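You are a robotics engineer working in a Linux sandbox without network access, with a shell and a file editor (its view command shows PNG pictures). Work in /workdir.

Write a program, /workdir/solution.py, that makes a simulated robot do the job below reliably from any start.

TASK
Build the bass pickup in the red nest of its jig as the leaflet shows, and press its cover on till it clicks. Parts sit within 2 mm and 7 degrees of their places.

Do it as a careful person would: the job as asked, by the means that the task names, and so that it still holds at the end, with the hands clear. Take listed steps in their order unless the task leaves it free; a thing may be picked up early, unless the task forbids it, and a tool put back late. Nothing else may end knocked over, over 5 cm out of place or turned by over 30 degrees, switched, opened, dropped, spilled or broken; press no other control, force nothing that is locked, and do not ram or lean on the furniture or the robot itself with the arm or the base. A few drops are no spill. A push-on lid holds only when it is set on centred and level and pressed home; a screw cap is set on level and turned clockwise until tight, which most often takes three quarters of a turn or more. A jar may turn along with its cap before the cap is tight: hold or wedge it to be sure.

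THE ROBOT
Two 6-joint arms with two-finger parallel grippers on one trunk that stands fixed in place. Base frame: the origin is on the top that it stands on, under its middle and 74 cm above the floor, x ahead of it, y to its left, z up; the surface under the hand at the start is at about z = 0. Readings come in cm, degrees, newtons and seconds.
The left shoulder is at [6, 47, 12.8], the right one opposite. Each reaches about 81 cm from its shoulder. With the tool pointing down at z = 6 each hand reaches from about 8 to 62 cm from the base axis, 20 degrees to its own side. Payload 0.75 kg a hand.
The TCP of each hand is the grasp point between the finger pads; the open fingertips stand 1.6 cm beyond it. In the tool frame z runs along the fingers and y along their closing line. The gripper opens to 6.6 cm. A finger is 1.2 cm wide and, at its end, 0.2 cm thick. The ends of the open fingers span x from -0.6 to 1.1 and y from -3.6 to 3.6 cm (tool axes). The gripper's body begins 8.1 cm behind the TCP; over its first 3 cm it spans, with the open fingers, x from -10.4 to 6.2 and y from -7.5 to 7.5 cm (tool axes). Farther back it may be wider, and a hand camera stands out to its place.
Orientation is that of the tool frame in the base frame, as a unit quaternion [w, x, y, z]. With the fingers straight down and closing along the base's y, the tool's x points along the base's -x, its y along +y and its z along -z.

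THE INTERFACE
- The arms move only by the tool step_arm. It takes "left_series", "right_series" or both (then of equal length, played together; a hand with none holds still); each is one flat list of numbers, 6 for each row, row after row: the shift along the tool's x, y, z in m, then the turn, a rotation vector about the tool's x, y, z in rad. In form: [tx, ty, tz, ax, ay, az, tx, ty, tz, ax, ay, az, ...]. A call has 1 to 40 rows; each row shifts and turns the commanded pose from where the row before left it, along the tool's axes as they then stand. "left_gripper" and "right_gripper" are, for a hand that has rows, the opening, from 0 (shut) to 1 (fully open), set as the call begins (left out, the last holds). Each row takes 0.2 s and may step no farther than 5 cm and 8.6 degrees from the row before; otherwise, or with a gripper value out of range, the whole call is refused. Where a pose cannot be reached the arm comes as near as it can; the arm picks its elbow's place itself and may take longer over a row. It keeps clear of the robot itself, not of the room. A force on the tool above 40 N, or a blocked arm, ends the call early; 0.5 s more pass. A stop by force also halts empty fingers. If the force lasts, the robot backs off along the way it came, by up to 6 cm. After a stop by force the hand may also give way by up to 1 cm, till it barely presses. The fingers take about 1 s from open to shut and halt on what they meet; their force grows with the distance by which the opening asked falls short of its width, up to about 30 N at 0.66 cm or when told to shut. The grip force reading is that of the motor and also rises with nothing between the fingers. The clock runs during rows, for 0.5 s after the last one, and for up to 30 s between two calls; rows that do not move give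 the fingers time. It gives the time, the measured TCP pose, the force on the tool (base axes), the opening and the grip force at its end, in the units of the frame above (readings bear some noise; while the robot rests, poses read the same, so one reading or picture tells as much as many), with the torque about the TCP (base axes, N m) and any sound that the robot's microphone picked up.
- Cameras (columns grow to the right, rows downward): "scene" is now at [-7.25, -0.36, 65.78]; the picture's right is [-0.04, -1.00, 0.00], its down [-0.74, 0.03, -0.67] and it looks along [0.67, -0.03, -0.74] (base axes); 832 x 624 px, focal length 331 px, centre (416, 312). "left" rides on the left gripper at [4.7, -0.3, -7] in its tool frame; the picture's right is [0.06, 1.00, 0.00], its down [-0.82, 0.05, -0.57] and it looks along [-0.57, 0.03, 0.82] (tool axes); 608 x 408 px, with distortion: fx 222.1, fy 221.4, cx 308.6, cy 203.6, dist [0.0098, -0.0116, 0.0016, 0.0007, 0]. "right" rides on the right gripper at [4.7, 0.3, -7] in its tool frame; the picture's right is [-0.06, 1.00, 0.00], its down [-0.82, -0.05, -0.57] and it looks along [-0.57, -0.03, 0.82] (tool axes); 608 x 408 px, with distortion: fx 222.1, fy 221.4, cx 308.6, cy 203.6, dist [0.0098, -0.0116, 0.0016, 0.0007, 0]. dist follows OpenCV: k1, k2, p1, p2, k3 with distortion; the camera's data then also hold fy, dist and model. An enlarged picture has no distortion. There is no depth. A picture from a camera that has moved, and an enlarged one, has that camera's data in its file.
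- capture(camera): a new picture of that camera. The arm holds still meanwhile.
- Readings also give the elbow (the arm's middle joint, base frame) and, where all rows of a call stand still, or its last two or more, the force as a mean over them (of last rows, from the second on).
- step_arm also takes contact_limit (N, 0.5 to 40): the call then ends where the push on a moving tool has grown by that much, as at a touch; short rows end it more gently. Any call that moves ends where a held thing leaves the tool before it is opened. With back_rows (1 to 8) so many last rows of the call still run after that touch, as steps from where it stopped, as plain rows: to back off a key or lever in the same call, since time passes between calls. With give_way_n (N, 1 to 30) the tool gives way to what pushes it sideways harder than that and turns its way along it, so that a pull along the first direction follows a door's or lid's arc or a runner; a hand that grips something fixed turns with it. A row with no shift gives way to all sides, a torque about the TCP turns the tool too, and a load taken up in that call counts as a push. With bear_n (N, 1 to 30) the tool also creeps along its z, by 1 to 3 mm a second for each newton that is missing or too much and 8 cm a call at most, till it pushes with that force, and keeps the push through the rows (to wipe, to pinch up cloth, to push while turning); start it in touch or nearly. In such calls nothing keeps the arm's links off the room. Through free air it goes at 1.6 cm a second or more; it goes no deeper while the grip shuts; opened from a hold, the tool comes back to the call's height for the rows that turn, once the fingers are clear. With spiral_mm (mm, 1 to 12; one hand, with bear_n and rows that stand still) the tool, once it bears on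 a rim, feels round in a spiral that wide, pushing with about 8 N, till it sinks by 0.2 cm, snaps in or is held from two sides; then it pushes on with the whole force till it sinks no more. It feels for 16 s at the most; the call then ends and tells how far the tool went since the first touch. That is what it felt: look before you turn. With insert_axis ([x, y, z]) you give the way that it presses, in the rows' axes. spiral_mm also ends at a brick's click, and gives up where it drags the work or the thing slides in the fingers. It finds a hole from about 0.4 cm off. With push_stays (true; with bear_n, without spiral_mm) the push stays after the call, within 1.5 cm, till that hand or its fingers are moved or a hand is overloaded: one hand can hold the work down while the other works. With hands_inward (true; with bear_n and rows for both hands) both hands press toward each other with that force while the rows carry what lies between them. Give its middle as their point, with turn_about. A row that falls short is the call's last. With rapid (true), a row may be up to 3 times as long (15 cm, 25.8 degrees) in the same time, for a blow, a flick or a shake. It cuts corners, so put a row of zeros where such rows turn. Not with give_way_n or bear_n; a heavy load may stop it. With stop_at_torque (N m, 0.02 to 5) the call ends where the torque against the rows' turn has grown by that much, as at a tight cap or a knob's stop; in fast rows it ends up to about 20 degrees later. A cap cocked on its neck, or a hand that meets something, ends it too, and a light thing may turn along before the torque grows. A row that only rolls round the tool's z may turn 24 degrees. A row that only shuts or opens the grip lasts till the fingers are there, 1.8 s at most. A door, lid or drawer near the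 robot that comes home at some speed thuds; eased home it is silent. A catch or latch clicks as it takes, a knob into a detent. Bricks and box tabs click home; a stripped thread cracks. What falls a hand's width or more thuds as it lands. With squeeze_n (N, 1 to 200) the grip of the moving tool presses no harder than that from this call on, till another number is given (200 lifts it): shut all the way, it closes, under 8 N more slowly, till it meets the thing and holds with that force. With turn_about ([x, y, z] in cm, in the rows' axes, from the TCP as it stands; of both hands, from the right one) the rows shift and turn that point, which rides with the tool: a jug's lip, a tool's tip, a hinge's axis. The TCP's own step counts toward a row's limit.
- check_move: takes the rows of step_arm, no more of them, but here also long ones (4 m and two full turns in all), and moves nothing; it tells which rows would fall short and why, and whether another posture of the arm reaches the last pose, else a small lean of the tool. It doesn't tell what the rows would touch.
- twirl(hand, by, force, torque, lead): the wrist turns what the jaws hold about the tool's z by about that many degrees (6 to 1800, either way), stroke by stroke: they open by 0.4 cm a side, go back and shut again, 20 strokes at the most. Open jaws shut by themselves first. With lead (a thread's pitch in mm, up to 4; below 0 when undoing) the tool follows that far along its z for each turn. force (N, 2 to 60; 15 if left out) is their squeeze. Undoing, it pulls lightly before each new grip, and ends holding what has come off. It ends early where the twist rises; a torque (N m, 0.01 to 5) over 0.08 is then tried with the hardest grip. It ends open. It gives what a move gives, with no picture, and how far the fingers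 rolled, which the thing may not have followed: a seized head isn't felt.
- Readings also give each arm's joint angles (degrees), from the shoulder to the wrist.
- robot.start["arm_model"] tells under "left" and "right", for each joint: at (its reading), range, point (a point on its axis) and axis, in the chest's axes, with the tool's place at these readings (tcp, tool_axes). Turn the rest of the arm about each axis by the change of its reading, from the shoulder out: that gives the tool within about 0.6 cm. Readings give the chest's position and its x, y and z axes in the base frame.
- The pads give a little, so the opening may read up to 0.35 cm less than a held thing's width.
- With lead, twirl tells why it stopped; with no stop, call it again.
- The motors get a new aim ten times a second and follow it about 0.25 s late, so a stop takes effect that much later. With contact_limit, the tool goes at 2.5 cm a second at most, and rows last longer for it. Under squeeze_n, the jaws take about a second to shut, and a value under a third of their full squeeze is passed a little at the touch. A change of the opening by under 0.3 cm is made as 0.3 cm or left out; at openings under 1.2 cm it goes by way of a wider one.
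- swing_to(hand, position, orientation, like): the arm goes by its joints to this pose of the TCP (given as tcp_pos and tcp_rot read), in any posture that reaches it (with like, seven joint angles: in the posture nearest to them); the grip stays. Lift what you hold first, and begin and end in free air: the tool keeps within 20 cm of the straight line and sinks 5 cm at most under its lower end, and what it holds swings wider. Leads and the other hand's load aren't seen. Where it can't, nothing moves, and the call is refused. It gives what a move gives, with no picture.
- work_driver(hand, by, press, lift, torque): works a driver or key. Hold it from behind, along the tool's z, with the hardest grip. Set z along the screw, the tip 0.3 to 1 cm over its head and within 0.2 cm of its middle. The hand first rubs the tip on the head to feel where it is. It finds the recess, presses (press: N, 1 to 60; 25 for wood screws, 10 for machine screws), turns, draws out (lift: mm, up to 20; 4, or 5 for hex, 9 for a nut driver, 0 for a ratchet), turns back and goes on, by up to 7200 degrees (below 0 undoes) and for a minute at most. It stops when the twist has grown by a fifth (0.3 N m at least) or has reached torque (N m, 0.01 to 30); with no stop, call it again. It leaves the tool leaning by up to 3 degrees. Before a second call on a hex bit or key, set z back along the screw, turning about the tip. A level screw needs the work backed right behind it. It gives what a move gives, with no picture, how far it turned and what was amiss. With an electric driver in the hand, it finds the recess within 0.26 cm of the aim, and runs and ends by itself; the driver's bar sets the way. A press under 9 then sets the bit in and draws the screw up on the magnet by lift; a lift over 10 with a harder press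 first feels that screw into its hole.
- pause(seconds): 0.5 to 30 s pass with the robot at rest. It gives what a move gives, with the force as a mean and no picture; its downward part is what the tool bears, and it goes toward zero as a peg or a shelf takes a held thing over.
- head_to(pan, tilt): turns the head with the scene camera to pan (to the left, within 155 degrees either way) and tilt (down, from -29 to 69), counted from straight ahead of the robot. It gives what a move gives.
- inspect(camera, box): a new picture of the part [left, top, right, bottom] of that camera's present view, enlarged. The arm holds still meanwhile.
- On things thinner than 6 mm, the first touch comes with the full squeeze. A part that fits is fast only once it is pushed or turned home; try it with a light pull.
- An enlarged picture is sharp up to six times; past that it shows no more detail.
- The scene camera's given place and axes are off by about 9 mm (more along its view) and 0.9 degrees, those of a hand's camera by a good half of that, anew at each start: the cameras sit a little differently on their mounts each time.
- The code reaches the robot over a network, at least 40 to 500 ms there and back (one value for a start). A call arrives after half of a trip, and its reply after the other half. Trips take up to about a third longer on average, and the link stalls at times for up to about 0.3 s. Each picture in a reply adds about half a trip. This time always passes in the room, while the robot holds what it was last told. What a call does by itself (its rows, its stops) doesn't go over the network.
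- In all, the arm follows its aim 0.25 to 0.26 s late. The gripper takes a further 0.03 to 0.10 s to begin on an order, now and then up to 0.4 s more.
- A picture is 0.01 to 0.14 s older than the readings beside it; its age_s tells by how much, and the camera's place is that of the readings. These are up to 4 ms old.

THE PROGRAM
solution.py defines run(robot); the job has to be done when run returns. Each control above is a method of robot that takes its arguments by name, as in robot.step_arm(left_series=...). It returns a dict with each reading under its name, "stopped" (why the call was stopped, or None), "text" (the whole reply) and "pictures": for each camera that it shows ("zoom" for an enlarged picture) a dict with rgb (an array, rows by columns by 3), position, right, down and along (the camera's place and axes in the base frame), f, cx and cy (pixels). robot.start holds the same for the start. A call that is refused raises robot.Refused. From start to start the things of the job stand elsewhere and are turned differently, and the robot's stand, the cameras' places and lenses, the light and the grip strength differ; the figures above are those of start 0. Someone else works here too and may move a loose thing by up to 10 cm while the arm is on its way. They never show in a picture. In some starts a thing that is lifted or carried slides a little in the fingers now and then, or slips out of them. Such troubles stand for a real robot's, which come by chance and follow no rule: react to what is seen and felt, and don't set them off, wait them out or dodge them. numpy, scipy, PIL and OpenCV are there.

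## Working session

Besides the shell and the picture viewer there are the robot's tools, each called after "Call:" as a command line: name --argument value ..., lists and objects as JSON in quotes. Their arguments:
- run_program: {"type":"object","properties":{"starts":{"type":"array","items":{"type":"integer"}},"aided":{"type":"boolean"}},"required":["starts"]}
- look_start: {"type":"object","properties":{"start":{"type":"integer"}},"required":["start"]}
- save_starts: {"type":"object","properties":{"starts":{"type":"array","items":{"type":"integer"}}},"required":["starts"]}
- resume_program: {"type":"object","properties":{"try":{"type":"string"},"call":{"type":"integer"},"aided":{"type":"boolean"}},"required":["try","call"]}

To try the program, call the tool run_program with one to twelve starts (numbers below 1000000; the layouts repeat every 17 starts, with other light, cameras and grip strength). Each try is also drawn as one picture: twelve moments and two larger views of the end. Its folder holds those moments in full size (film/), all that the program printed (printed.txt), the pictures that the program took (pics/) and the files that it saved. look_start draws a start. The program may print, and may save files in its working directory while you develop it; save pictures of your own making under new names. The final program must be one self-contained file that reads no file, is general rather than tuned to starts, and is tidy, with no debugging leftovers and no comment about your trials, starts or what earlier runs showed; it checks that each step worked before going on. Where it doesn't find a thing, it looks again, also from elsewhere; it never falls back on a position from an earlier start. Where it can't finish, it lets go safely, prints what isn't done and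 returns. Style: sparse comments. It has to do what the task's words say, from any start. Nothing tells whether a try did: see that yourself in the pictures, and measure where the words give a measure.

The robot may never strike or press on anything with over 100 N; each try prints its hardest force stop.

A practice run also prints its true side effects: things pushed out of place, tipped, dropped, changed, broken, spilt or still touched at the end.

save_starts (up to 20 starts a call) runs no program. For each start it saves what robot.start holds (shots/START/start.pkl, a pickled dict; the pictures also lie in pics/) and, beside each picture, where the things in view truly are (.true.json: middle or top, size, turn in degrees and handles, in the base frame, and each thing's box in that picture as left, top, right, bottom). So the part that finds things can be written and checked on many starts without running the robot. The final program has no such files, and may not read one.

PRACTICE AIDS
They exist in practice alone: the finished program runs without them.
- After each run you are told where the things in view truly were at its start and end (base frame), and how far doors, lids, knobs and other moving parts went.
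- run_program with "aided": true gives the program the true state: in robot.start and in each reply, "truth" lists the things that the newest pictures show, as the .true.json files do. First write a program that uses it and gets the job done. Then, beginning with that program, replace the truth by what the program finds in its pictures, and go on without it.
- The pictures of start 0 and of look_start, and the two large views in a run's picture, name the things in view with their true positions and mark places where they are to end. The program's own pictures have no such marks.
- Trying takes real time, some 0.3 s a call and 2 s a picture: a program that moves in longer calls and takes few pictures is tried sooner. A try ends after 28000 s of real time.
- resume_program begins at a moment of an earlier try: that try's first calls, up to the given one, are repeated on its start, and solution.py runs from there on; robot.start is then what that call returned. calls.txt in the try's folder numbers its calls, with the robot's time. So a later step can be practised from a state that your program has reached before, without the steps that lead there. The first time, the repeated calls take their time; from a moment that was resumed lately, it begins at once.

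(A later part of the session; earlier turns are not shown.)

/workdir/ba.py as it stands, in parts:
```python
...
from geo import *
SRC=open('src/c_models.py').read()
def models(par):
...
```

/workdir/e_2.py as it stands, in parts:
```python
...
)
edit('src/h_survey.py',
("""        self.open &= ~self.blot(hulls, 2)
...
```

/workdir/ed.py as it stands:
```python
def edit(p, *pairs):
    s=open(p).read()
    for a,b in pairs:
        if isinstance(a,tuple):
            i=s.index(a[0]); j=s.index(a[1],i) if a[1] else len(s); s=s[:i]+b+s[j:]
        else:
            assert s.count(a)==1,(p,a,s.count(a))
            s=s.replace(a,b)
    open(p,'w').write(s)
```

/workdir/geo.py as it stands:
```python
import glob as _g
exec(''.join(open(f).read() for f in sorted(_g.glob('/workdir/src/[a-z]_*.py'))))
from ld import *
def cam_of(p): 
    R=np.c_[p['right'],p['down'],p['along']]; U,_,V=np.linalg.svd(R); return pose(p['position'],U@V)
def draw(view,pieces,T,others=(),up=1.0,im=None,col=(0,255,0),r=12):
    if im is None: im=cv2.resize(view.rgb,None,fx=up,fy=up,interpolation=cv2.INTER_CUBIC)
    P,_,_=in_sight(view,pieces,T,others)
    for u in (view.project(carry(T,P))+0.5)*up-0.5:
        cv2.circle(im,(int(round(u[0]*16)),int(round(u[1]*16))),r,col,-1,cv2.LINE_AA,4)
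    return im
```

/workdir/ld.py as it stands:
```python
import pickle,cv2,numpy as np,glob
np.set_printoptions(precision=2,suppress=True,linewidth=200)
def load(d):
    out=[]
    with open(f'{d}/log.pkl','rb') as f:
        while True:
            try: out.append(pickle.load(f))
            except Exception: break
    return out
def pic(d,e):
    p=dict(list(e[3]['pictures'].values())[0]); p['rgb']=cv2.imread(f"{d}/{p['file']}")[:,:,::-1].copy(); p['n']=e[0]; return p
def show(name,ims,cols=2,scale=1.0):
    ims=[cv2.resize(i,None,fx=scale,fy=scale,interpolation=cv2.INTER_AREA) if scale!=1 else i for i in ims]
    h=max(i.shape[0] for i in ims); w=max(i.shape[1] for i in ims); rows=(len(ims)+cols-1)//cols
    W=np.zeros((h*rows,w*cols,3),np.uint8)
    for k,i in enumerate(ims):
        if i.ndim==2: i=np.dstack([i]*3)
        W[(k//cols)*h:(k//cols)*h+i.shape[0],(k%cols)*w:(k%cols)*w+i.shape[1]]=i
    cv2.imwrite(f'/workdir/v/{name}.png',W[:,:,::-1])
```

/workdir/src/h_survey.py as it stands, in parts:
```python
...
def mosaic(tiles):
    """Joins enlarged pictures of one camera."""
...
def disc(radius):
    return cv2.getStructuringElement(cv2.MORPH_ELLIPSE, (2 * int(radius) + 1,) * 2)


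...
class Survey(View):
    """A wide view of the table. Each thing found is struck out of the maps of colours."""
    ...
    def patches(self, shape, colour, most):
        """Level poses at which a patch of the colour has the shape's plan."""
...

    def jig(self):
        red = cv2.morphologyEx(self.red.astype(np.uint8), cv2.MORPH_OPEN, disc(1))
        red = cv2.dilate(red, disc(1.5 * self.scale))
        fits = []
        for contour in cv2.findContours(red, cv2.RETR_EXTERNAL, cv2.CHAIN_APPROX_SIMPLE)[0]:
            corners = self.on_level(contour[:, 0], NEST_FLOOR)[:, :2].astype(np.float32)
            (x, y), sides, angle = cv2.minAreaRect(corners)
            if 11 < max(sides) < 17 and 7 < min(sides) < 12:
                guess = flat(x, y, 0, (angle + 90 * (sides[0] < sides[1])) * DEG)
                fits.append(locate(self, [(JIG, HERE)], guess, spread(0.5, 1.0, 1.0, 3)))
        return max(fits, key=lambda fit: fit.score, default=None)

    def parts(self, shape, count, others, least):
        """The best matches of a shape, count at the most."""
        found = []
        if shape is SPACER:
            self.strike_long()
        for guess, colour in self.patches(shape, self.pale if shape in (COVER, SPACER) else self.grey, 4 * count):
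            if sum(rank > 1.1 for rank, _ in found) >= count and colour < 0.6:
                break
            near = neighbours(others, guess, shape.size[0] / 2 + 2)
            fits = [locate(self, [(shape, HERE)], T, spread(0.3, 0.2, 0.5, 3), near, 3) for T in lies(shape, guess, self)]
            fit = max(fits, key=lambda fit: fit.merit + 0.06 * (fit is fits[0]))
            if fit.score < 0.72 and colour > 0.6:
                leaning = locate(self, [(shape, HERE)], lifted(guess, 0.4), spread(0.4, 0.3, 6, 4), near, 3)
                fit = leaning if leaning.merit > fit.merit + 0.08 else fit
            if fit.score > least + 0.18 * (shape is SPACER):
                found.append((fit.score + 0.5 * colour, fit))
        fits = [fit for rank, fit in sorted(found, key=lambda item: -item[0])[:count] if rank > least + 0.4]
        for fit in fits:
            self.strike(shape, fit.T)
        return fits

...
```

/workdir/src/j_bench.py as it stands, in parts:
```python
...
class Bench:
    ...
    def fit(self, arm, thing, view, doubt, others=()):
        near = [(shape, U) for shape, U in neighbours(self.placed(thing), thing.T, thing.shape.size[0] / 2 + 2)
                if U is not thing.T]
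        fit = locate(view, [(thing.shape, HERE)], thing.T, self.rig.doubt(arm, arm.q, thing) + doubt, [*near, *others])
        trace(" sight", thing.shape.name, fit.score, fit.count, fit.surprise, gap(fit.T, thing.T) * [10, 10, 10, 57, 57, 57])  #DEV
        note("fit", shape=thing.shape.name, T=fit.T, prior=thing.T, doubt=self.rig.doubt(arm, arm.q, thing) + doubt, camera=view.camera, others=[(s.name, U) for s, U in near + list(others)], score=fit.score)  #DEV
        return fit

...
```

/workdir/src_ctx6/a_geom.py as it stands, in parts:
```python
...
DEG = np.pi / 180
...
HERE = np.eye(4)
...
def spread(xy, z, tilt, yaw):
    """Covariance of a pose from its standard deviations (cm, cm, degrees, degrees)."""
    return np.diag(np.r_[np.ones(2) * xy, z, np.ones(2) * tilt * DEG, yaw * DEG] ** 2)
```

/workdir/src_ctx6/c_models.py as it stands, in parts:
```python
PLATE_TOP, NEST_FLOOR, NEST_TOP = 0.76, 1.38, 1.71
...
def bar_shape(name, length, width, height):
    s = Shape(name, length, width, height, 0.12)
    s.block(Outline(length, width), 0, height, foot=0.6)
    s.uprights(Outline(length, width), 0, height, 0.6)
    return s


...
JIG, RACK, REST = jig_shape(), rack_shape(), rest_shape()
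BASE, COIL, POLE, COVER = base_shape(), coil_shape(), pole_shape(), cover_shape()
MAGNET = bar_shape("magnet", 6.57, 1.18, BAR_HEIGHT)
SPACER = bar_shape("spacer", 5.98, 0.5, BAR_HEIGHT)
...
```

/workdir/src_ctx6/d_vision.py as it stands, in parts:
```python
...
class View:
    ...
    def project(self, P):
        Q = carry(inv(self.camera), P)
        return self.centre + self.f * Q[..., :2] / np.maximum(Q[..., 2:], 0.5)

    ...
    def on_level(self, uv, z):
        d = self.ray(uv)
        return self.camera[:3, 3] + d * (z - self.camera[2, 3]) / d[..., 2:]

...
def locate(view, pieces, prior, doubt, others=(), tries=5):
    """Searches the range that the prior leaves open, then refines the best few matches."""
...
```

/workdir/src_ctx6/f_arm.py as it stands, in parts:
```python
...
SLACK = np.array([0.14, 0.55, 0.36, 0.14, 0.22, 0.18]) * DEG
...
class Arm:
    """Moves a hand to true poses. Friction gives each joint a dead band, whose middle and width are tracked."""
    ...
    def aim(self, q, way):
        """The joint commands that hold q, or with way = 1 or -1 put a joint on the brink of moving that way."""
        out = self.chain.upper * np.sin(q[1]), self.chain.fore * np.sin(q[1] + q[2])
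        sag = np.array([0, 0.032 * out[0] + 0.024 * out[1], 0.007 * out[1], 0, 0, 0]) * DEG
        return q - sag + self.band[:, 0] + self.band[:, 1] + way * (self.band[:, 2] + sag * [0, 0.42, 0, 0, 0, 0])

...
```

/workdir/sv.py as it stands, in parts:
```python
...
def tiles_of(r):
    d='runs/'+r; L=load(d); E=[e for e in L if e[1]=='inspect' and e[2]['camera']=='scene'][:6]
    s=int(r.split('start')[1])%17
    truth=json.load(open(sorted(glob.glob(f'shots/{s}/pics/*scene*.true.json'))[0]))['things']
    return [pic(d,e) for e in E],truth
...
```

Call:
run_program --starts '[1,5,8,3,6,7,11,12]' --aided true

```text
start 1: the program ran to its end; ended at 1216 s after 579 calls; force stops 0; side effects: none; picture: runs/020_start1/film.png
truly, at the start (base frame, cm): pickup base plate middle [39.4, 7.3, 1.8], turned 140.0 degrees; bar magnet middle [37.4, 12.6, 0.5], turned 142.0 degrees; maple spacer middle [36.6, -26.0, 0.5], turned -18.0 degrees; wound coil middle [8.4, 0.7, 0.6], turned -80.0 degrees; maple spacer middle [14.4, -9.5, 0.5], turned -34.0 degrees; wound coil middle [34.0, 25.8, 0.6], turned 65.0 degrees; pole piece middle [22.4, 4.2, 1.1], turned -27.0 degrees; pole piece middle [23.5, -10.5, 1.1], turned 57.0 degrees; pole piece middle [16.2, -15.6, 1.1], turned -89.0 degrees; pole piece middle [15.2, -0.4, 1.1], turned 10.0 degrees; pole piece middle [45.3, -3.4, 1.1], turned 73.0 degrees; pole piece middle [29.6, -34.5, 1.1], turned 98.0 degrees; pole piece middle [48.0, -21.6, 1.1], turned -85.0 degrees; pole piece middle [30.2, -13.0, 1.1], turned -99.0 degrees; pickup cover middle [45.7, -14.2, 1.2], turned -90.0 degrees; end block middle [41.9, -41.0, 3.3], turned -10.0 degrees
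truly, at the end (base frame, cm): pickup base plate middle [33.9, -2.0, 2.4], turned 90.0 degrees; bar magnet middle [33.9, -2.0, 2.1], turned -90.0 degrees; maple spacer middle [35.9, -1.9, 2.2], turned -90.0 degrees; wound coil middle [32.7, -2.0, 3.2], turned -90.0 degrees; wound coil middle [35.1, -1.9, 3.2], turned -90.0 degrees; pole piece middle [35.2, 1.0, 3.1], turned 89.0 degrees; pole piece middle [35.1, -4.8, 3.1], turned 10.0 degrees; pole piece middle [35.2, -1.0, 3.1], turned -158.0 degrees; pole piece middle [32.7, -1.0, 3.0], turned 95.0 degrees; pole piece middle [32.7, -4.8, 3.0], turned 88.0 degrees; pole piece middle [32.8, 0.9, 3.0], turned 110.0 degrees; pickup cover middle [33.9, -2.0, 2.9], turned -90.0 degrees; flat brace middle [27.9, -46.0, 1.1], turned 0.0 degrees; transverse bar middle [30.4, -50.7, 0.8], turned 0.0 degrees; long finger brace middle [24.4, -41.5, 0.6], turned 0.0 degrees; lower cross brace middle [34.9, -55.0, 0.8], turned 0.0 degrees
TROUBLE stopped in row 5 (right hand): the held thing left the tool; the commanded pose is now the measured one
The pickup is built, and its cover has clicked home.
calls 580 real 1259s cpu 55s

start 5: the program ran to its end; ended at 1023 s after 496 calls; force stops 0; side effects: none; picture: runs/020_start5/film.png
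truly, at the start (base frame, cm): pickup base plate middle [19.0, 29.8, 1.0], turned -34.0 degrees; bar magnet middle [19.5, 13.7, 0.5], turned -146.0 degrees; maple spacer middle [28.0, -30.4, 0.5], turned -87.0 degrees; wound coil middle [35.3, 20.0, 0.6], turned 174.0 degrees; maple spacer middle [16.5, -13.6, 0.5], turned -5.0 degrees; wound coil middle [32.1, 27.7, 0.6], turned -45.0 degrees; pole piece middle [14.4, 1.3, 1.1], turned -140.0 degrees; pole piece middle [45.7, -6.0, 1.1], turned 175.0 degrees; pole piece middle [22.1, -6.5, 1.1], turned -116.0 degrees; pole piece middle [26.1, 2.2, 1.1], turned -125.0 degrees; pole piece middle [43.0, 8.2, 1.1], turned 28.0 degrees; pole piece middle [18.0, -7.2, 1.1], turned 47.0 degrees; pole piece middle [41.7, 14.2, 1.1], turned 40.0 degrees; pole piece middle [28.0, 6.5, 0.5], turned 90.0 degrees; pickup cover middle [14.7, -28.5, 1.2], turned 51.0 degrees; neck block middle [44.4, -43.5, 2.9], turned 0.0 degrees
truly, at the end (base frame, cm): pickup base plate middle [33.9, 3.0, 2.4], turned -90.0 degrees; bar magnet middle [33.9, 3.1, 2.1], turned -90.0 degrees; wound coil middle [32.7, 3.0, 3.2], turned 90.0 degrees; wound coil middle [35.1, 3.0, 3.2], turned -90.0 degrees; pole piece middle [35.1, 5.8, 3.1], turned 152.0 degrees; pole piece middle [32.7, 4.0, 3.1], turned -88.0 degrees; pole piece middle [32.7, 0.2, 3.0], turned 150.0 degrees; pole piece middle [35.1, 2.0, 3.0], turned -35.0 degrees; pole piece middle [35.1, 0.1, 3.0], turned -84.0 degrees; pole piece middle [35.1, 3.9, 3.0], turned -49.0 degrees; pole piece middle [32.7, 5.9, 3.1], turned 38.0 degrees; pickup cover middle [33.9, 3.0, 2.9], turned -90.0 degrees; transverse bar middle [30.4, -45.7, 0.8], turned 0.0 degrees; flat brace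 middle [27.9, -41.0, 1.1], turned 0.0 degrees; lower cross brace middle [34.9, -50.0, 0.8], turned 0.0 degrees; long finger brace middle [24.4, -36.5, 0.6], turned 0.0 degrees
The pickup is built, and its cover has clicked home.
calls 497 real 991s cpu 38s

start 8: the program ran to its end; ended at 1248 s after 559 calls; force stops 0; side effects: none; picture: runs/020_start8/film.png
truly, at the start (base frame, cm): pickup base plate middle [18.1, 19.8, 1.0], turned 172.0 degrees; bar magnet middle [19.1, 42.2, 0.5], turned 69.0 degrees; maple spacer middle [43.5, 30.0, 0.5], turned -73.0 degrees; wound coil middle [15.8, 2.8, 0.6], turned 75.0 degrees; maple spacer middle [39.4, 20.3, 0.5], turned -18.0 degrees; wound coil middle [33.7, 41.4, 0.6], turned -147.0 degrees; pole piece middle [34.0, 23.2, 1.1], turned -59.0 degrees; pole piece middle [37.5, -15.4, 1.1], turned 22.0 degrees; pole piece middle [33.0, -3.4, 1.1], turned -153.0 degrees; pole piece middle [56.5, -14.1, 1.1], turned -8.0 degrees; pole piece middle [19.1, 10.8, 1.1], turned 135.0 degrees; pole piece middle [44.5, -4.7, 1.1], turned 20.0 degrees; pole piece middle [26.2, 10.2, 1.1], turned -113.0 degrees; pole piece middle [40.4, 4.0, 1.1], turned -112.0 degrees; pickup cover middle [13.6, -10.0, 1.2], turned 135.0 degrees; long finger brace middle [24.4, -26.5, 0.6], turned 0.0 degrees
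truly, at the end (base frame, cm): pickup base plate middle [33.9, 13.0, 2.3], turned 90.0 degrees; bar magnet middle [33.9, 13.1, 2.1], turned -90.0 degrees; maple spacer middle [31.9, 13.0, 2.1], turned -90.0 degrees; wound coil middle [35.1, 13.0, 3.1], turned 90.0 degrees; maple spacer middle [35.9, 13.0, 2.1], turned -90.0 degrees; wound coil middle [32.7, 13.0, 3.1], turned 90.0 degrees; pole piece middle [35.1, 10.1, 3.0], turned -140.0 degrees; pole piece middle [32.6, 15.9, 3.0], turned 140.0 degrees; pole piece middle [32.7, 10.2, 3.0], turned -109.0 degrees; pole piece middle [35.0, 15.8, 3.0], turned 40.0 degrees; pole piece middle [32.7, 12.1, 3.0], turned -87.0 degrees; pole piece middle [35.0, 13.9, 3.0], turned 163.0 degrees; pole piece middle [35.1, 12.0, 3.0], turned -16.0 degrees; pickup cover middle [33.9, 13.0, 2.8], turned -90.0 degrees; lower cross brace middle [34.9, -40.0, 0.8], turned 0.0 degrees; transverse bar middle [30.4, -35.7, 0.8], turned 0.0 degrees
TROUBLE the arm fell short
TROUBLE the coil is not where it was
The pickup is built, and its cover has clicked home.
calls 560 real 1281s cpu 65s

start 3: the program ran to its end; ended at 1033 s after 492 calls; force stops 0; side effects: none; picture: runs/020_start3/film.png
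truly, at the start (base frame, cm): pickup base plate middle [9.7, 18.2, 1.0], turned -102.0 degrees; bar magnet middle [26.8, -0.5, 0.5], turned -95.0 degrees; maple spacer middle [21.5, 2.9, 0.5], turned -78.0 degrees; wound coil middle [14.9, 1.6, 0.6], turned 56.0 degrees; maple spacer middle [42.7, -0.9, 0.5], turned 52.0 degrees; wound coil middle [32.8, 23.9, 0.6], turned 55.0 degrees; pole piece middle [40.9, -8.8, 1.1], turned 117.0 degrees; pole piece middle [11.0, -5.5, 1.1], turned -82.0 degrees; pole piece middle [20.5, -7.1, 1.1], turned 138.0 degrees; pole piece middle [34.5, -16.3, 1.1], turned -126.0 degrees; pole piece middle [45.7, -8.9, 1.1], turned 147.0 degrees; pole piece middle [17.6, -24.2, 1.1], turned 8.0 degrees; pole piece middle [37.3, -15.5, 1.1], turned -34.0 degrees; pole piece middle [37.0, -25.0, 1.1], turned -157.0 degrees; pickup cover middle [46.6, -18.2, 1.2], turned -86.0 degrees; end block middle [41.9, -36.0, 3.3], turned -10.0 degrees
truly, at the end (base frame, cm): pickup base plate middle [33.9, 3.1, 2.4], turned -90.0 degrees; bar magnet middle [33.8, 3.0, 2.1], turned -90.0 degrees; maple spacer middle [31.9, 3.0, 2.1], turned -90.0 degrees; wound coil middle [35.1, 3.0, 3.2], turned 90.0 degrees; maple spacer middle [35.8, 3.0, 2.1], turned 90.0 degrees; wound coil middle [32.6, 3.0, 3.2], turned 90.0 degrees; pole piece middle [32.7, 2.0, 3.0], turned -129.0 degrees; pole piece middle [35.1, 2.1, 3.0], turned 46.0 degrees; pole piece middle [35.1, 0.2, 3.0], turned 135.0 degrees; pole piece middle [32.7, 5.9, 3.1], turned -168.0 degrees; pole piece middle [32.7, 0.2, 3.0], turned 168.0 degrees; pole piece middle [35.1, 3.9, 3.1], turned -91.0 degrees; pole piece middle [32.6, 3.9, 3.1], turned -79.0 degrees; pole piece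 middle [35.0, 5.9, 3.1], turned 165.0 degrees; pickup cover middle [33.9, 3.1, 2.9], turned -90.0 degrees; transverse bar middle [30.4, -45.7, 0.8], turned 0.0 degrees
The pickup is built, and its cover has clicked home.
calls 493 real 1050s cpu 38s

start 6: the program ran to its end; ended at 1110 s after 535 calls; force stops 0; side effects: none; picture: runs/020_start6/film.png
truly, at the start (base frame, cm): pickup base plate middle [15.8, 21.8, 1.0], turned 170.0 degrees; bar magnet middle [18.3, 10.3, 0.5], turned 96.0 degrees; maple spacer middle [41.8, 10.8, 0.5], turned -99.0 degrees; wound coil middle [11.2, -2.3, 0.6], turned 169.0 degrees; maple spacer middle [50.2, -26.8, 0.5], turned 46.0 degrees; wound coil middle [39.9, -5.2, 0.6], turned 71.0 degrees; pole piece middle [35.0, 13.8, 1.1], turned 179.0 degrees; pole piece middle [21.5, 9.7, 1.1], turned -19.0 degrees; pole piece middle [23.4, 6.9, 1.1], turned 33.0 degrees; pole piece middle [48.2, 0.7, 1.1], turned -98.0 degrees; pole piece middle [36.3, 16.7, 1.1], turned -98.0 degrees; pole piece middle [28.0, -32.6, 1.1], turned 35.0 degrees; pole piece middle [40.1, -14.9, 1.1], turned 112.0 degrees; pole piece middle [33.9, -11.2, 1.1], turned 106.0 degrees; pickup cover middle [14.7, -19.5, 1.2], turned -41.0 degrees; leaflet middle [61.1, 10.6, 13.3], turned -93.0 degrees
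truly, at the end (base frame, cm): pickup base plate middle [33.9, 3.0, 2.3], turned 90.0 degrees; maple spacer middle [31.9, 3.1, 2.1], turned -90.0 degrees; wound coil middle [35.1, 3.0, 3.1], turned 90.0 degrees; maple spacer middle [35.9, 3.0, 2.1], turned -90.0 degrees; wound coil middle [32.8, 3.0, 3.1], turned 90.0 degrees; pole piece middle [35.1, 2.1, 3.0], turned -113.0 degrees; pole piece middle [35.2, 4.0, 3.0], turned -113.0 degrees; pole piece middle [35.1, 5.9, 3.0], turned -63.0 degrees; pole piece middle [32.7, 5.9, 3.0], turned 171.0 degrees; pole piece middle [35.1, 0.2, 3.0], turned 32.0 degrees; pole piece middle [32.7, 4.0, 3.0], turned -13.0 degrees; pole piece middle [32.7, 0.2, 3.0], turned -3.0 degrees; pole piece middle [32.7, 2.1, 3.0], turned -53.0 degrees; pickup cover middle [33.9, 3.0, 2.8], turned 90.0 degrees; transverse bar middle [30.4, -45.7, 0.8], turned 0.0 degrees; flat brace middle [27.9, -41.0, 1.1], turned 0.0 degrees
The pickup is built, and its cover has clicked home.
calls 536 real 1103s cpu 39s

start 7: the program ran to its end; ended at 1397 s after 637 calls; force stops 0; side effects: none; picture: runs/020_start7/film.png
truly, at the start (base frame, cm): pickup base plate middle [16.7, 21.9, 1.0], turned -167.0 degrees; bar magnet middle [32.5, 30.6, 0.5], turned 152.0 degrees; maple spacer middle [22.9, 8.4, 0.5], turned 44.0 degrees; wound coil middle [42.8, 22.4, 0.6], turned -41.0 degrees; maple spacer middle [17.2, -11.1, 0.5], turned 134.0 degrees; wound coil middle [39.8, 33.0, 0.6], turned -78.0 degrees; pole piece middle [43.4, -20.0, 1.1], turned -22.0 degrees; pole piece middle [17.4, -2.8, 1.1], turned 72.0 degrees; pole piece middle [15.8, 9.0, 1.1], turned -19.0 degrees; pole piece middle [21.4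, 15.5, 1.1], turned -37.0 degrees; pole piece middle [35.3, -19.4, 1.1], turned 136.0 degrees; pole piece middle [35.5, -3.7, 1.1], turned -103.0 degrees; pole piece middle [49.2, -13.1, 1.1], turned -28.0 degrees; pickup cover middle [44.2, -2.0, 1.2], turned -91.0 degrees; end block middle [41.9, -26.0, 3.3], turned -10.0 degrees; leaflet middle [59.6, 14.6, 13.3], turned -92.0 degrees
truly, at the end (base frame, cm): pickup base plate middle [33.9, 13.0, 2.4], turned 90.0 degrees; bar magnet middle [33.9, 13.0, 2.2], turned 90.0 degrees; maple spacer middle [31.9, 12.9, 2.1], turned 90.0 degrees; wound coil middle [35.1, 13.0, 3.2], turned -90.0 degrees; wound coil middle [32.7, 12.9, 3.2], turned -90.0 degrees; pole piece middle [32.7, 12.0, 3.1], turned 115.0 degrees; pole piece middle [35.1, 13.9, 3.1], turned -64.0 degrees; pole piece middle [35.1, 15.8, 3.0], turned 38.0 degrees; pole piece middle [35.1, 12.0, 3.1], turned -106.0 degrees; pole piece middle [32.7, 13.9, 3.0], turned -112.0 degrees; pole piece middle [32.7, 10.1, 3.1], turned 124.0 degrees; pole piece middle [32.7, 15.8, 3.0], turned 64.0 degrees; pickup cover middle [33.9, 13.0, 2.9], turned 91.0 degrees; lower cross brace middle [34.9, -40.0, 0.8], turned 0.0 degrees; transverse bar middle [30.4, -35.7, 0.8], turned 0.0 degrees; flat brace middle [27.9, -31.0, 1.1], turned 0.0 degrees
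TROUBLE the base plate is not in its place
TROUBLE the fingers do not get down beside the spacer
TROUBLE stopped in row 10 (left hand): the held thing left the tool; the commanded pose is now the measured one
TROUBLE the fingers do not get down beside the pole piece
TROUBLE the fingers do not get down beside the cover
The pickup is built, and its cover has clicked home.
calls 638 real 1398s cpu 86s

start 11: the program ran to its end; ended at 35 s after 54 calls; force stops 0; side effects: none; picture: runs/020_start11/film.png
truly, at the start (base frame, cm): pickup base plate middle [20.8, 12.7, 1.0], turned -36.0 degrees; bar magnet middle [23.6, 1.1, 0.5], turned 146.0 degrees; maple spacer middle [25.6, -6.5, 0.5], turned 8.0 degrees; wound coil middle [34.3, 16.5, 0.6], turned -105.0 degrees; maple spacer middle [32.9, -14.6, 0.5], turned -76.0 degrees; wound coil middle [39.8, 11.0, 0.6], turned -92.0 degrees; pole piece middle [41.8, -19.7, 1.1], turned -174.0 degrees; pole piece middle [44.0, 6.1, 1.1], turned 83.0 degrees; pole piece middle [33.1, -29.7, 1.1], turned -71.0 degrees; pole piece middle [21.4, -15.4, 1.1], turned 39.0 degrees; pole piece middle [34.2, -2.6, 1.9], turned 61.0 degrees; pole piece middle [30.0, 6.2, 1.9], turned 66.0 degrees; pole piece middle [44.9, 13.2, 1.1], turned -81.0 degrees; pole piece middle [45.1, -14.1, 1.1], turned 5.0 degrees; pickup cover middle [42.2, -4.9, 1.2], turned -106.0 degrees; end block middle [41.9, -36.0, 3.3], turned -10.0 degrees
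truly, at the end (base frame, cm): pickup base plate middle [20.8, 12.7, 1.0], turned -36.0 degrees; bar magnet middle [23.6, 1.1, 0.5], turned 146.0 degrees; maple spacer middle [25.6, -6.5, 0.5], turned 8.0 degrees; wound coil middle [34.3, 16.5, 0.6], turned -105.0 degrees; maple spacer middle [32.9, -14.6, 0.5], turned -76.0 degrees; wound coil middle [39.8, 11.0, 0.6], turned -92.0 degrees; pole piece middle [41.8, -19.7, 1.1], turned -174.0 degrees; pole piece middle [44.0, 6.1, 1.1], turned 83.0 degrees; pole piece middle [33.1, -29.7, 1.1], turned -71.0 degrees; pole piece middle [21.4, -15.4, 1.1], turned 39.0 degrees; pole piece middle [34.2, -2.6, 1.9], turned 61.0 degrees; pole piece middle [30.0, 6.2, 1.9], turned 66.0 degrees; pole piece middle [44.9, 13.2, 1.1], turned -81.0 degrees; pole piece middle [45.1, -14.1, 1.1], turned 5.0 degrees; pickup cover middle [42.2, -4.9, 1.2], turned -106.0 degrees; transverse bar middle [30.4, -45.7, 0.8], turned 0.0 degrees
TROUBLE the jig is not to be seen
TROUBLE the jig is not to be seen
TROUBLE the jig is not to be seen
TROUBLE the jig is not to be seen
TROUBLE the jig is not to be seen
TROUBLE the jig is not to be seen
Not done: base plate, magnet, spacer, spacer, coil, coil, pole piece, pole piece, pole piece, pole piece, pole piece, pole piece, pole piece, pole piece, cover - at last, the jig is not to be seen
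calls 55 real 54s cpu 6s

start 12: the program ran to its end; ended at 1183 s after 575 calls; force stops 0; side effects: none; picture: runs/020_start12/film.png
truly, at the start (base frame, cm): pickup base plate middle [21.1, 3.6, 1.0], turned -65.0 degrees; bar magnet middle [11.8, 3.8, 0.5], turned 56.0 degrees; maple spacer middle [47.9, 5.1, 0.5], turned 109.0 degrees; wound coil middle [39.6, 26.7, 0.6], turned 4.0 degrees; maple spacer middle [16.7, -10.2, 0.5], turned -113.0 degrees; wound coil middle [45.2, 16.5, 0.6], turned -105.0 degrees; pole piece middle [29.4, 27.5, 1.1], turned 71.0 degrees; pole piece middle [35.5, -9.8, 1.1], turned 39.0 degrees; pole piece middle [26.9, -25.9, 1.1], turned 60.0 degrees; pole piece middle [46.3, -14.9, 1.1], turned -165.0 degrees; pole piece middle [51.9, -24.3, 1.1], turned 112.0 degrees; pole piece middle [48.8, -1.5, 1.1], turned -118.0 degrees; pole piece middle [41.8, 6.4, 1.1], turned -157.0 degrees; pole piece middle [16.7, -23.3, 1.1], turned -83.0 degrees; pickup cover middle [37.8, -17.7, 1.2], turned -70.0 degrees; leaflet middle [62.1, 5.8, 13.3], turned -89.0 degrees
truly, at the end (base frame, cm): maple spacer middle [35.9, 3.0, 2.1], turned 90.0 degrees; wound coil middle [35.1, 3.0, 3.2], turned -90.0 degrees; wound coil middle [32.7, 3.1, 3.2], turned 90.0 degrees; pole piece middle [32.7, 0.2, 3.0], turned -100.0 degrees; pole piece middle [35.1, 4.0, 3.1], turned -52.0 degrees; pole piece middle [32.7, 4.1, 3.1], turned -90.0 degrees; pole piece middle [32.7, 5.9, 3.1], turned -49.0 degrees; pole piece middle [35.1, 0.2, 3.0], turned -64.0 degrees; pole piece middle [35.1, 5.9, 3.1], turned -167.0 degrees; pickup cover middle [33.9, 3.0, 2.9], turned 90.0 degrees; transverse bar middle [30.4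, -45.7, 0.8], turned 0.0 degrees; flat brace middle [27.9, -41.0, 1.1], turned 0.0 degrees; lower cross brace middle [34.9, -50.0, 0.8], turned 0.0 degrees; long finger brace middle [24.4, -36.5, 0.6], turned 0.0 degrees; short finger brace middle [33.4, -36.5, 0.6], turned 0.0 degrees; neck block middle [44.4, -43.5, 2.9], turned 0.0 degrees
TROUBLE the fingers do not get down beside the base plate
The pickup is built, and its cover has clicked home.
calls 576 real 1228s cpu 49s
```

```bash
cd /workdir && cat > q7.py <<'E'
from sv import *
T,truth=tiles_of('020_start11'); S=Survey(mosaic(T),cam_of(T[0]))
red = cv2.morphologyEx(S.red.astype(np.uint8), cv2.MORPH_OPEN, disc(1))
red = cv2.dilate(red, disc(1.5 * S.scale))
for contour in cv2.findContours(red, cv2.RETR_EXTERNAL, cv2.CHAIN_APPROX_SIMPLE)[0]:
    print(np.round(np.hstack(cv2.minAreaRect(S.on_level(contour[:, 0], NEST_FLOOR)[:, :2].astype(np.float32))),1),end=' ')
im=S.rgb.copy(); im[S.red,2]=255
show('a',[im[150:650,500:1700]],1,.7)
E
python3 q7.py; for r in 7 12 8; do echo == $r; grep -B7 "TROUBLE the fingers\|TROUBLE the arm\|TROUBLE the base" runs/020_start$r/trace.txt | grep -v "sight\|travel\|in hand" | cut -c1-130; done
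```

```text
[32.7 13.   3.7  3.1  5.6] [34.5 20.5  3.8  3.1  8.3] [33.5  3.2 10.  13.5  0.9] [56.3 22.1  5.   3.6  7.9] [55.4 14.   4.1  8.2 72.5] [58.7  0.2  5.5  3.9  0.7] [58.8 -7.2  4.   5.6 87. ] [70.1  2.2  6.2  4.   1.3] [70.4 14.4  8.3  7.3 70.4] [70.2 25.4  7.4  6.7 17.1] == 7
  69   sink 0.25 -0.00 [-0.01 -1.54]
  69  sunk base plate 0.19 0.00 [-0.01 -1.54  1.87 -0.27  0.29 -0.01]
  73   measure base plate 0.42 626 15.36 [-0.16 -1.56  0.08 -0.02  0.02  0.78]
  73   measure base plate 0.81 625 2.20 [-1.53 -0.39  1.99 -0.18  2.1   0.01]
  73 CHECK base plate False 0.42 0.30 0.81 0.38 TRUE pickup base plate [0.33, -0.27, 0.16] tilt 2
  73 TROUBLE the base plate is not in its place
--
 189   trim 4 [ 0.2   0.41 -0.43 -0.38 -0.15  0.01]
 190   sink 0.70 0.63 [0.52 0.54]
 191   sink 0.41 0.52 [1.02 0.51]
 196   trim 4 [ 0.15 -0.67  2.91 -0.93  1.11 -0.56]
 196  at grasp [-0.15  0.67 -2.91  0.93 -1.11  0.56]
 196 TROUBLE the fingers do not get down beside the spacer
--
 507   trim 1 [-0.68 -0.5  -0.42 -0.23  0.02  0.01]
 508   sink 0.70 0.72 [-0.79 -0.86]
 509   sink 0.70 0.61 [-0.77 -0.95]
 510   sink 0.17 0.29 [-0.89 -0.85]
 515   trim 4 [ 0.35  0.4  -1.95 -0.01 -0.38 -0.11]
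 515  at grasp [-0.35 -0.4   1.95  0.01  0.38  0.11]
 515 TROUBLE the fingers do not get down beside the pole piece
--
 580   trim 2 [ 0.11  0.51  1.22 -0.05 -0.08  0.14]
 581   sink 0.70 0.61 [-0.07  0.79]
 582   sink 0.70 1.11 [-0.61  1.43]
 587   trim 4 [ 1.35 -0.43  2.52  0.81 -2.05  0.12]
 587  at grasp [-1.35  0.43 -2.52 -0.81  2.05 -0.12]
 587 TROUBLE the fingers do not get down beside the cover
== 12
  52   sink 0.70 0.62 [-0.83 -0.54]
  53   sink 0.70 0.57 [-0.1  -0.34]
  54   sink 0.70 0.61 [-0.67 -0.4 ]
  55   sink 0.39 0.29 [ 0.19 -1.15]
  56   sink 0.10 0.17 [-0.95 -0.15]
  61   trim 4 [-0.28  1.6  -2.26  0.18  0.31  0.04]
  61  at grasp [ 0.28 -1.6   2.26 -0.18 -0.31 -0.04]
  61 TROUBLE the fingers do not get down beside the base plate
== 8
  70   measure base plate 0.74 665 0.80 [-0.05  0.29  0.06 -0.02  0.   -0.02]
  70   measure base plate 0.80 627 0.11 [-0.06  0.45  0.28 -0.06  0.01 -0.03]
  70 CHECK base plate True 0.74 0.14 0.80 0.03 TRUE pickup base plate [0.06, -0.03, 0.11] tilt 0
  70 RELAY magnet left 8.84 [18.9 42.2  0. ] [15. 24.] G [ -1.9   0.7 -34.8   0. ] 4.38
  71 short [ 0.07 -4.6  -1.99  0.08  6.04  1.18]
  71 TROUBLE the arm fell short
```

View /workdir/v/a.png

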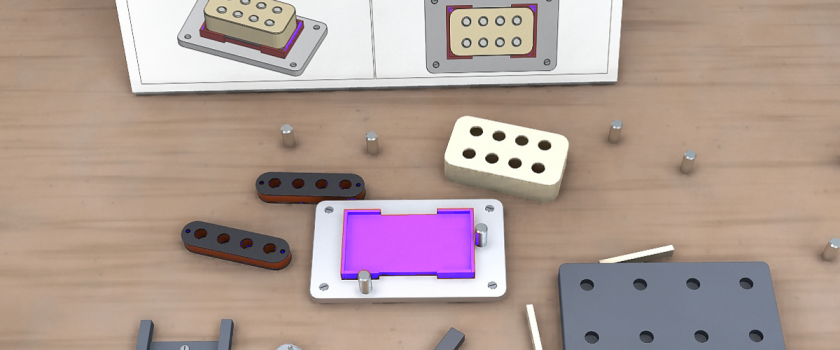

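```bash
cd /workdir && cat > q7.py <<'E'
from sv import *
d='runs/020_start11'; L=load(d); sc=[e for e in L if e[1]=='inspect' and e[2]['camera']=='scene']
ims=[]
for k in range(3):
    T=[pic(d,e) for e in sc[6*k:6*k+6]]; S=Survey(mosaic(T),cam_of(T[0])); j=S.jig(); print(j.score,j.count,j.T[:3,3],S.scale,[round(t['f']) for t in T])
u=S.project(j.T[:3,3]).astype(int); im=draw(S,[(JIG,HERE)],j.T,up=3); w=np.s_[3*(u[1]-85):3*(u[1]+85),3*(u[0]-150):3*(u[0]+150)]
show('a',[im[w]],1)
E
python3 q7.py; grep -v "^ *[0-9]*   " runs/020_start11/trace.txt | head
```

```text
0.877330776175535 549 [33.76  3.37 -0.44] 18.730799292356966 [1398, 1400, 1398, 1400, 1398, 1406]
0.8775624965790394 549 [33.75  3.37 -0.44] 18.731769606963315 [1398, 1400, 1398, 1400, 1398, 1406]
0.876994238109511 549 [33.75  3.37 -0.44] 18.731769606963315 [1398, 1400, 1398, 1400, 1398, 1406]
  11 fingers right 0.92 [ 0.89 -0.13  0.98 -0.27 -0.02  0.3 ]
  13 fingers right 0.88 [ 0.9  -0.13  0.99 -0.02 -0.09  0.1 ]
  20 TROUBLE the jig is not to be seen
  27 TROUBLE the jig is not to be seen
  34 TROUBLE the jig is not to be seen
  41 TROUBLE the jig is not to be seen
  48 TROUBLE the jig is not to be seen
  55 TROUBLE the jig is not to be seen
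```

View /workdir/v/a.png

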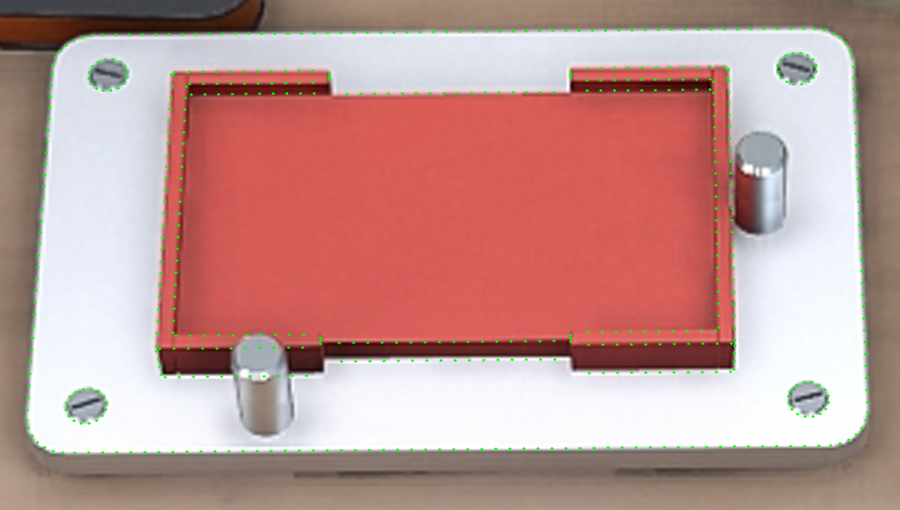

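```bash
cd /workdir && cat > e_3.py <<'E'
from ed import edit
edit('src/h_survey.py',
(("    def jig(self):", "    def parts"), '''    def jig(self):
        fits = [locate(self, [(JIG, HERE)], guess, spread(0.6, 1.0, 1.0, 3)) for guess, _ in self.patches(NEST, self.red, 3)]
        return max(fits, key=lambda fit: fit.score, default=None)

'''),
)
edit('src/c_models.py',
('MAGNET = bar_shape(', 'NEST = bar_shape("nest", 10.21, 5.99, NEST_TOP)\nMAGNET = bar_shape('),
)
E
python3 e_3.py; cat > q8.py <<'E'
from geo import *
L=load(sys.argv[1]) if (sys:=__import__('sys')) else 0
lo,hi=int(sys.argv[2]),int(sys.argv[3])
np.set_printoptions(precision=2,suppress=True)
for e in L:
    if e[1]!='note': last=e
    if lo<=e[0]<=hi and e[1]=='note' and e[2]=='drive':
        d=e[3]; s=d['side']
        print(e[0],'want',np.degrees(d['goal']-d['start']),'got',np.degrees(d['end']-d['start']),'z',last[3][s+'_tcp_pos'][2],'F',last[3][s+'_ft_force'][2])
print(np.degrees(d['end']),np.degrees(d['band']).T)
E
python3 q8.py runs/020_start7 190 196; python3 q8.py runs/020_start7 510 515;  python3 q8.py runs/020_start12 56 61
```

```text
190 want [ 0.    0.69  0.    0.   -0.29  0.  ] got [ 0.01  0.54  0.17  0.2  -0.29 -0.02] z 2.38 F -0.7
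191 want [ 0.    0.41  0.   -0.16 -0.36  0.  ] got [ 0.02  0.54 -0.04  0.08 -0.29  0.04] z 1.86 F 0.0
192 want [-0.41  0.    0.    0.87  0.   -0.66] got [-0.3  -0.03  0.2   0.86 -0.11 -0.52] z 1.8 F -0.5
193 want [ 0.   -0.17  0.   -0.31  0.    0.  ] got [ 0.   -0.15  0.1  -0.24 -0.14  0.03] z 1.9 F -1.4
194 want [ 0.    0.    0.    0.   -0.17 -0.1 ] got [ 0.   -0.01  0.11 -0.07 -0.42 -0.05] z 1.87 F -1.9
195 want [ 0.    0.    0.    0.    0.   -0.08] got [ 0.03 -0.03  0.09 -0.04 -0.02  0.02] z 1.85 F 0.1
196 want [-0.22  0.    0.    0.63  0.   -0.4 ] got [-0.28  0.01  0.33  0.79 -0.11 -0.99] z 1.67 F 0.7
[-80.97  60.66  41.65   3.61  69.19 143.46] [[-0.07  0.01 -0.24  0.11  0.04 -0.11]
 [-0.02  0.01 -0.04  0.1   0.2  -0.22]
 [ 0.13  0.64  0.36  0.1   0.22  0.17]]
510 want [ 0.    0.17  0.    0.   -0.42  0.  ] got [-0.    0.28  0.04  0.05 -0.19 -0.  ] z 2.72 F 0.4
511 want [ 0.   -0.13  0.    0.   -0.27  0.  ] got [ 0.01 -0.01 -0.08 -0.02 -0.11  0.01] z 2.77 F 0.2
512 want [ 0.    0.    0.    0.    0.   -0.02] got [-0.03 -0.02  0.01  0.09  0.03 -0.03] z 2.78 F -0.2
513 want [ 0.    0.    0.    0.   -0.16  0.  ] got [ 0.01 -0.05  0.27 -0.12 -0.41  0.02] z 2.69 F -1.2
514 want [ 0.   -0.16  0.    0.12  0.    0.  ] got [-0.06 -0.05  0.21  0.12  0.01 -0.19] z 2.63 F 0.4
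515 want [ 0.   -0.23  0.    0.15 -0.21  0.  ] got [ 0.03 -0.5   0.14  0.07 -0.09  0.01] z 3.04 F 0.6
[ 38.8   56.79  45.81  -0.73  77.23 -95.25] [[-0.01  0.23 -0.44 -0.08  0.03  0.02]
 [ 0.01 -0.12 -0.02  0.    0.16  0.01]
 [ 0.09  0.6   0.35  0.12  0.21  0.12]]
56 want [0.   0.13 0.   0.   0.22 0.  ] got [-0.01  0.23 -0.02 -0.19  0.26  0.01] z 2.5 F -1.4
57 want [ 0.   -0.08  0.    0.26  0.    0.  ] got [ 0.01 -0.19  0.05  0.09 -0.24  0.07] z 2.63 F -1.4
58 want [0.   0.08 0.   0.14 0.15 0.  ] got [ 0.13  0.39 -0.07  0.14  0.38  0.13] z 2.34 F -1.3
59 want [ 0.   -0.27  0.   -0.3  -0.15  0.  ] got [ 0.01 -0.68  0.04 -0.35 -0.6   0.19] z 2.88 F 0.0
60 want [ 0.    0.    0.65  0.   -0.44 -0.1 ] got [-0.04 -0.06  1.25  0.04 -0.53 -0.17] z 2.34 F -2.5
61 want [ 0.   -0.29  0.    0.   -0.69  0.  ] got [-0.02 -0.46 -0.2   0.02 -0.69  0.02] z 2.81 F -0.8
[-69.55  38.54  79.36  -5.82  59.84   0.78] [[ 0.01 -0.2  -0.25 -0.01 -0.01 -0.02]
 [ 0.01  0.03 -0.32  0.02  0.14  0.09]
 [ 0.16  0.55  0.46  0.15  0.26  0.17]]
```

```bash
cd /workdir && cat > fl.py <<'E'
from geo import *
import geo,sys
geo.trace=geo.note=lambda *a,**k:None
class R: pass
data=[]
for d in sorted(glob.glob('runs/020_*')+glob.glob('runs/018_start[19]')+glob.glob('runs/017_start1[06]')):
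    L=load(d); D=[e[3] for e in L if e[1]=='note' and e[2]=='drive']
    if len(D)>50: data.append((L[0][3],D))
def score(creep=0.0,least=0.5,noise=0.5,hw=0.01,h0=0.25,fd=0.7,cn=1.0):
    E=[];C=[]
    for st,D in data:
        rb=R(); rb.start=st; arms={s:Arm(rb,s) for s in('left','right')}
        for a in arms.values(): a.band_doubt=np.array([np.diag([0.3*s,0,h0*s])**2 for s in SLACK])
        for d in D:
            self=arms[d['side']]; self.q=d['end']; start,goal,way,lead=d['start'],d['goal'],d['way'].copy(),d['lead']
            if not d['free']: continue
            travel, jitter = min(3 * np.abs(goal - start)[:3].max(), 1), self.jitter()
            if d['n']==1:
                e=(lead-self.aim(self.q,way))/DEG; moved=(self.q-start)*way>0.2*jitter
                e=np.where(moved,e,np.maximum(e*way,0))
                E.append(np.where(way!=0,e,np.nan))
            crept=(way==0)&(np.abs(self.q-start)>least*jitter)&bool(creep)
            way=np.where(crept,np.sign(self.q-start),way)
            fade = np.array([1, fd - (fd-.2) * travel, 1])
            misses = lead - self.aim(self.q, way) + self.band[:, 1] * (1 - fade[1])
            self.band *= fade
            for j in range(6):
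                P = self.band_doubt[j] * np.outer(fade, fade)
                P += np.diag([(0.03 + 0.1 * travel) * SLACK[j], np.sqrt(1 - fade[1] ** 2) * jitter[j], hw * SLACK[j]]) ** 2
                if way[j]:
                    h = np.array([1, 1, way[j]])
                    stuck = (self.q[j] - start[j]) * way[j] < 0.2 * jitter[j]
                    miss = misses[j] + way[j] * 0.6 * jitter[j] * stuck
                    gain = P @ h / (h @ P @ h + ((cn if crept[j] else noise) * jitter[j]) ** 2)
                    self.band[j] += gain * np.clip(miss, -3 * jitter[j], 3 * jitter[j])
                    P -= np.outer(gain, h @ P)
                self.band_doubt[j] = P
    E=np.array(E); return np.sqrt(np.nanmean(E**2,0)).round(4)
np.set_printoptions(precision=4)
for k in [{},dict(creep=1),dict(creep=1,cn=2),dict(creep=1,least=.3,cn=1.5),dict(creep=1,least=.3,cn=.7),dict(hw=.04),dict(hw=.04,h0=.4,creep=1,cn=1.5),dict(noise=.8),dict(fd=.5)]: print(k,score(**k),flush=True)
E
timeout 550 python3 fl.py
```

```text
{} [0.0993 0.1773 0.2942 0.1434 0.2242 0.1911]
{'creep': 1} [0.0949 0.1772 0.2924 0.1425 0.2231 0.1902]
{'creep': 1, 'cn': 2} [0.0962 0.177  0.2887 0.1421 0.2217 0.1897]
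{'creep': 1, 'least': 0.3, 'cn': 1.5} [0.0946 0.1784 0.293  0.1418 0.2216 0.1891]
{'creep': 1, 'least': 0.3, 'cn': 0.7} [0.0981 0.1868 0.3126 0.1445 0.2287 0.1916]
{'hw': 0.04} [0.0982 0.1782 0.2947 0.1438 0.2254 0.1901]
{'hw': 0.04, 'h0': 0.4, 'creep': 1, 'cn': 1.5} [0.0953 0.1783 0.2903 0.1426 0.2236 0.1888]
{'noise': 0.8} [0.0943 0.1707 0.2794 0.1353 0.21   0.1774]
{'fd': 0.5} [0.099  0.1775 0.2917 0.1451 0.225  0.1931]
```

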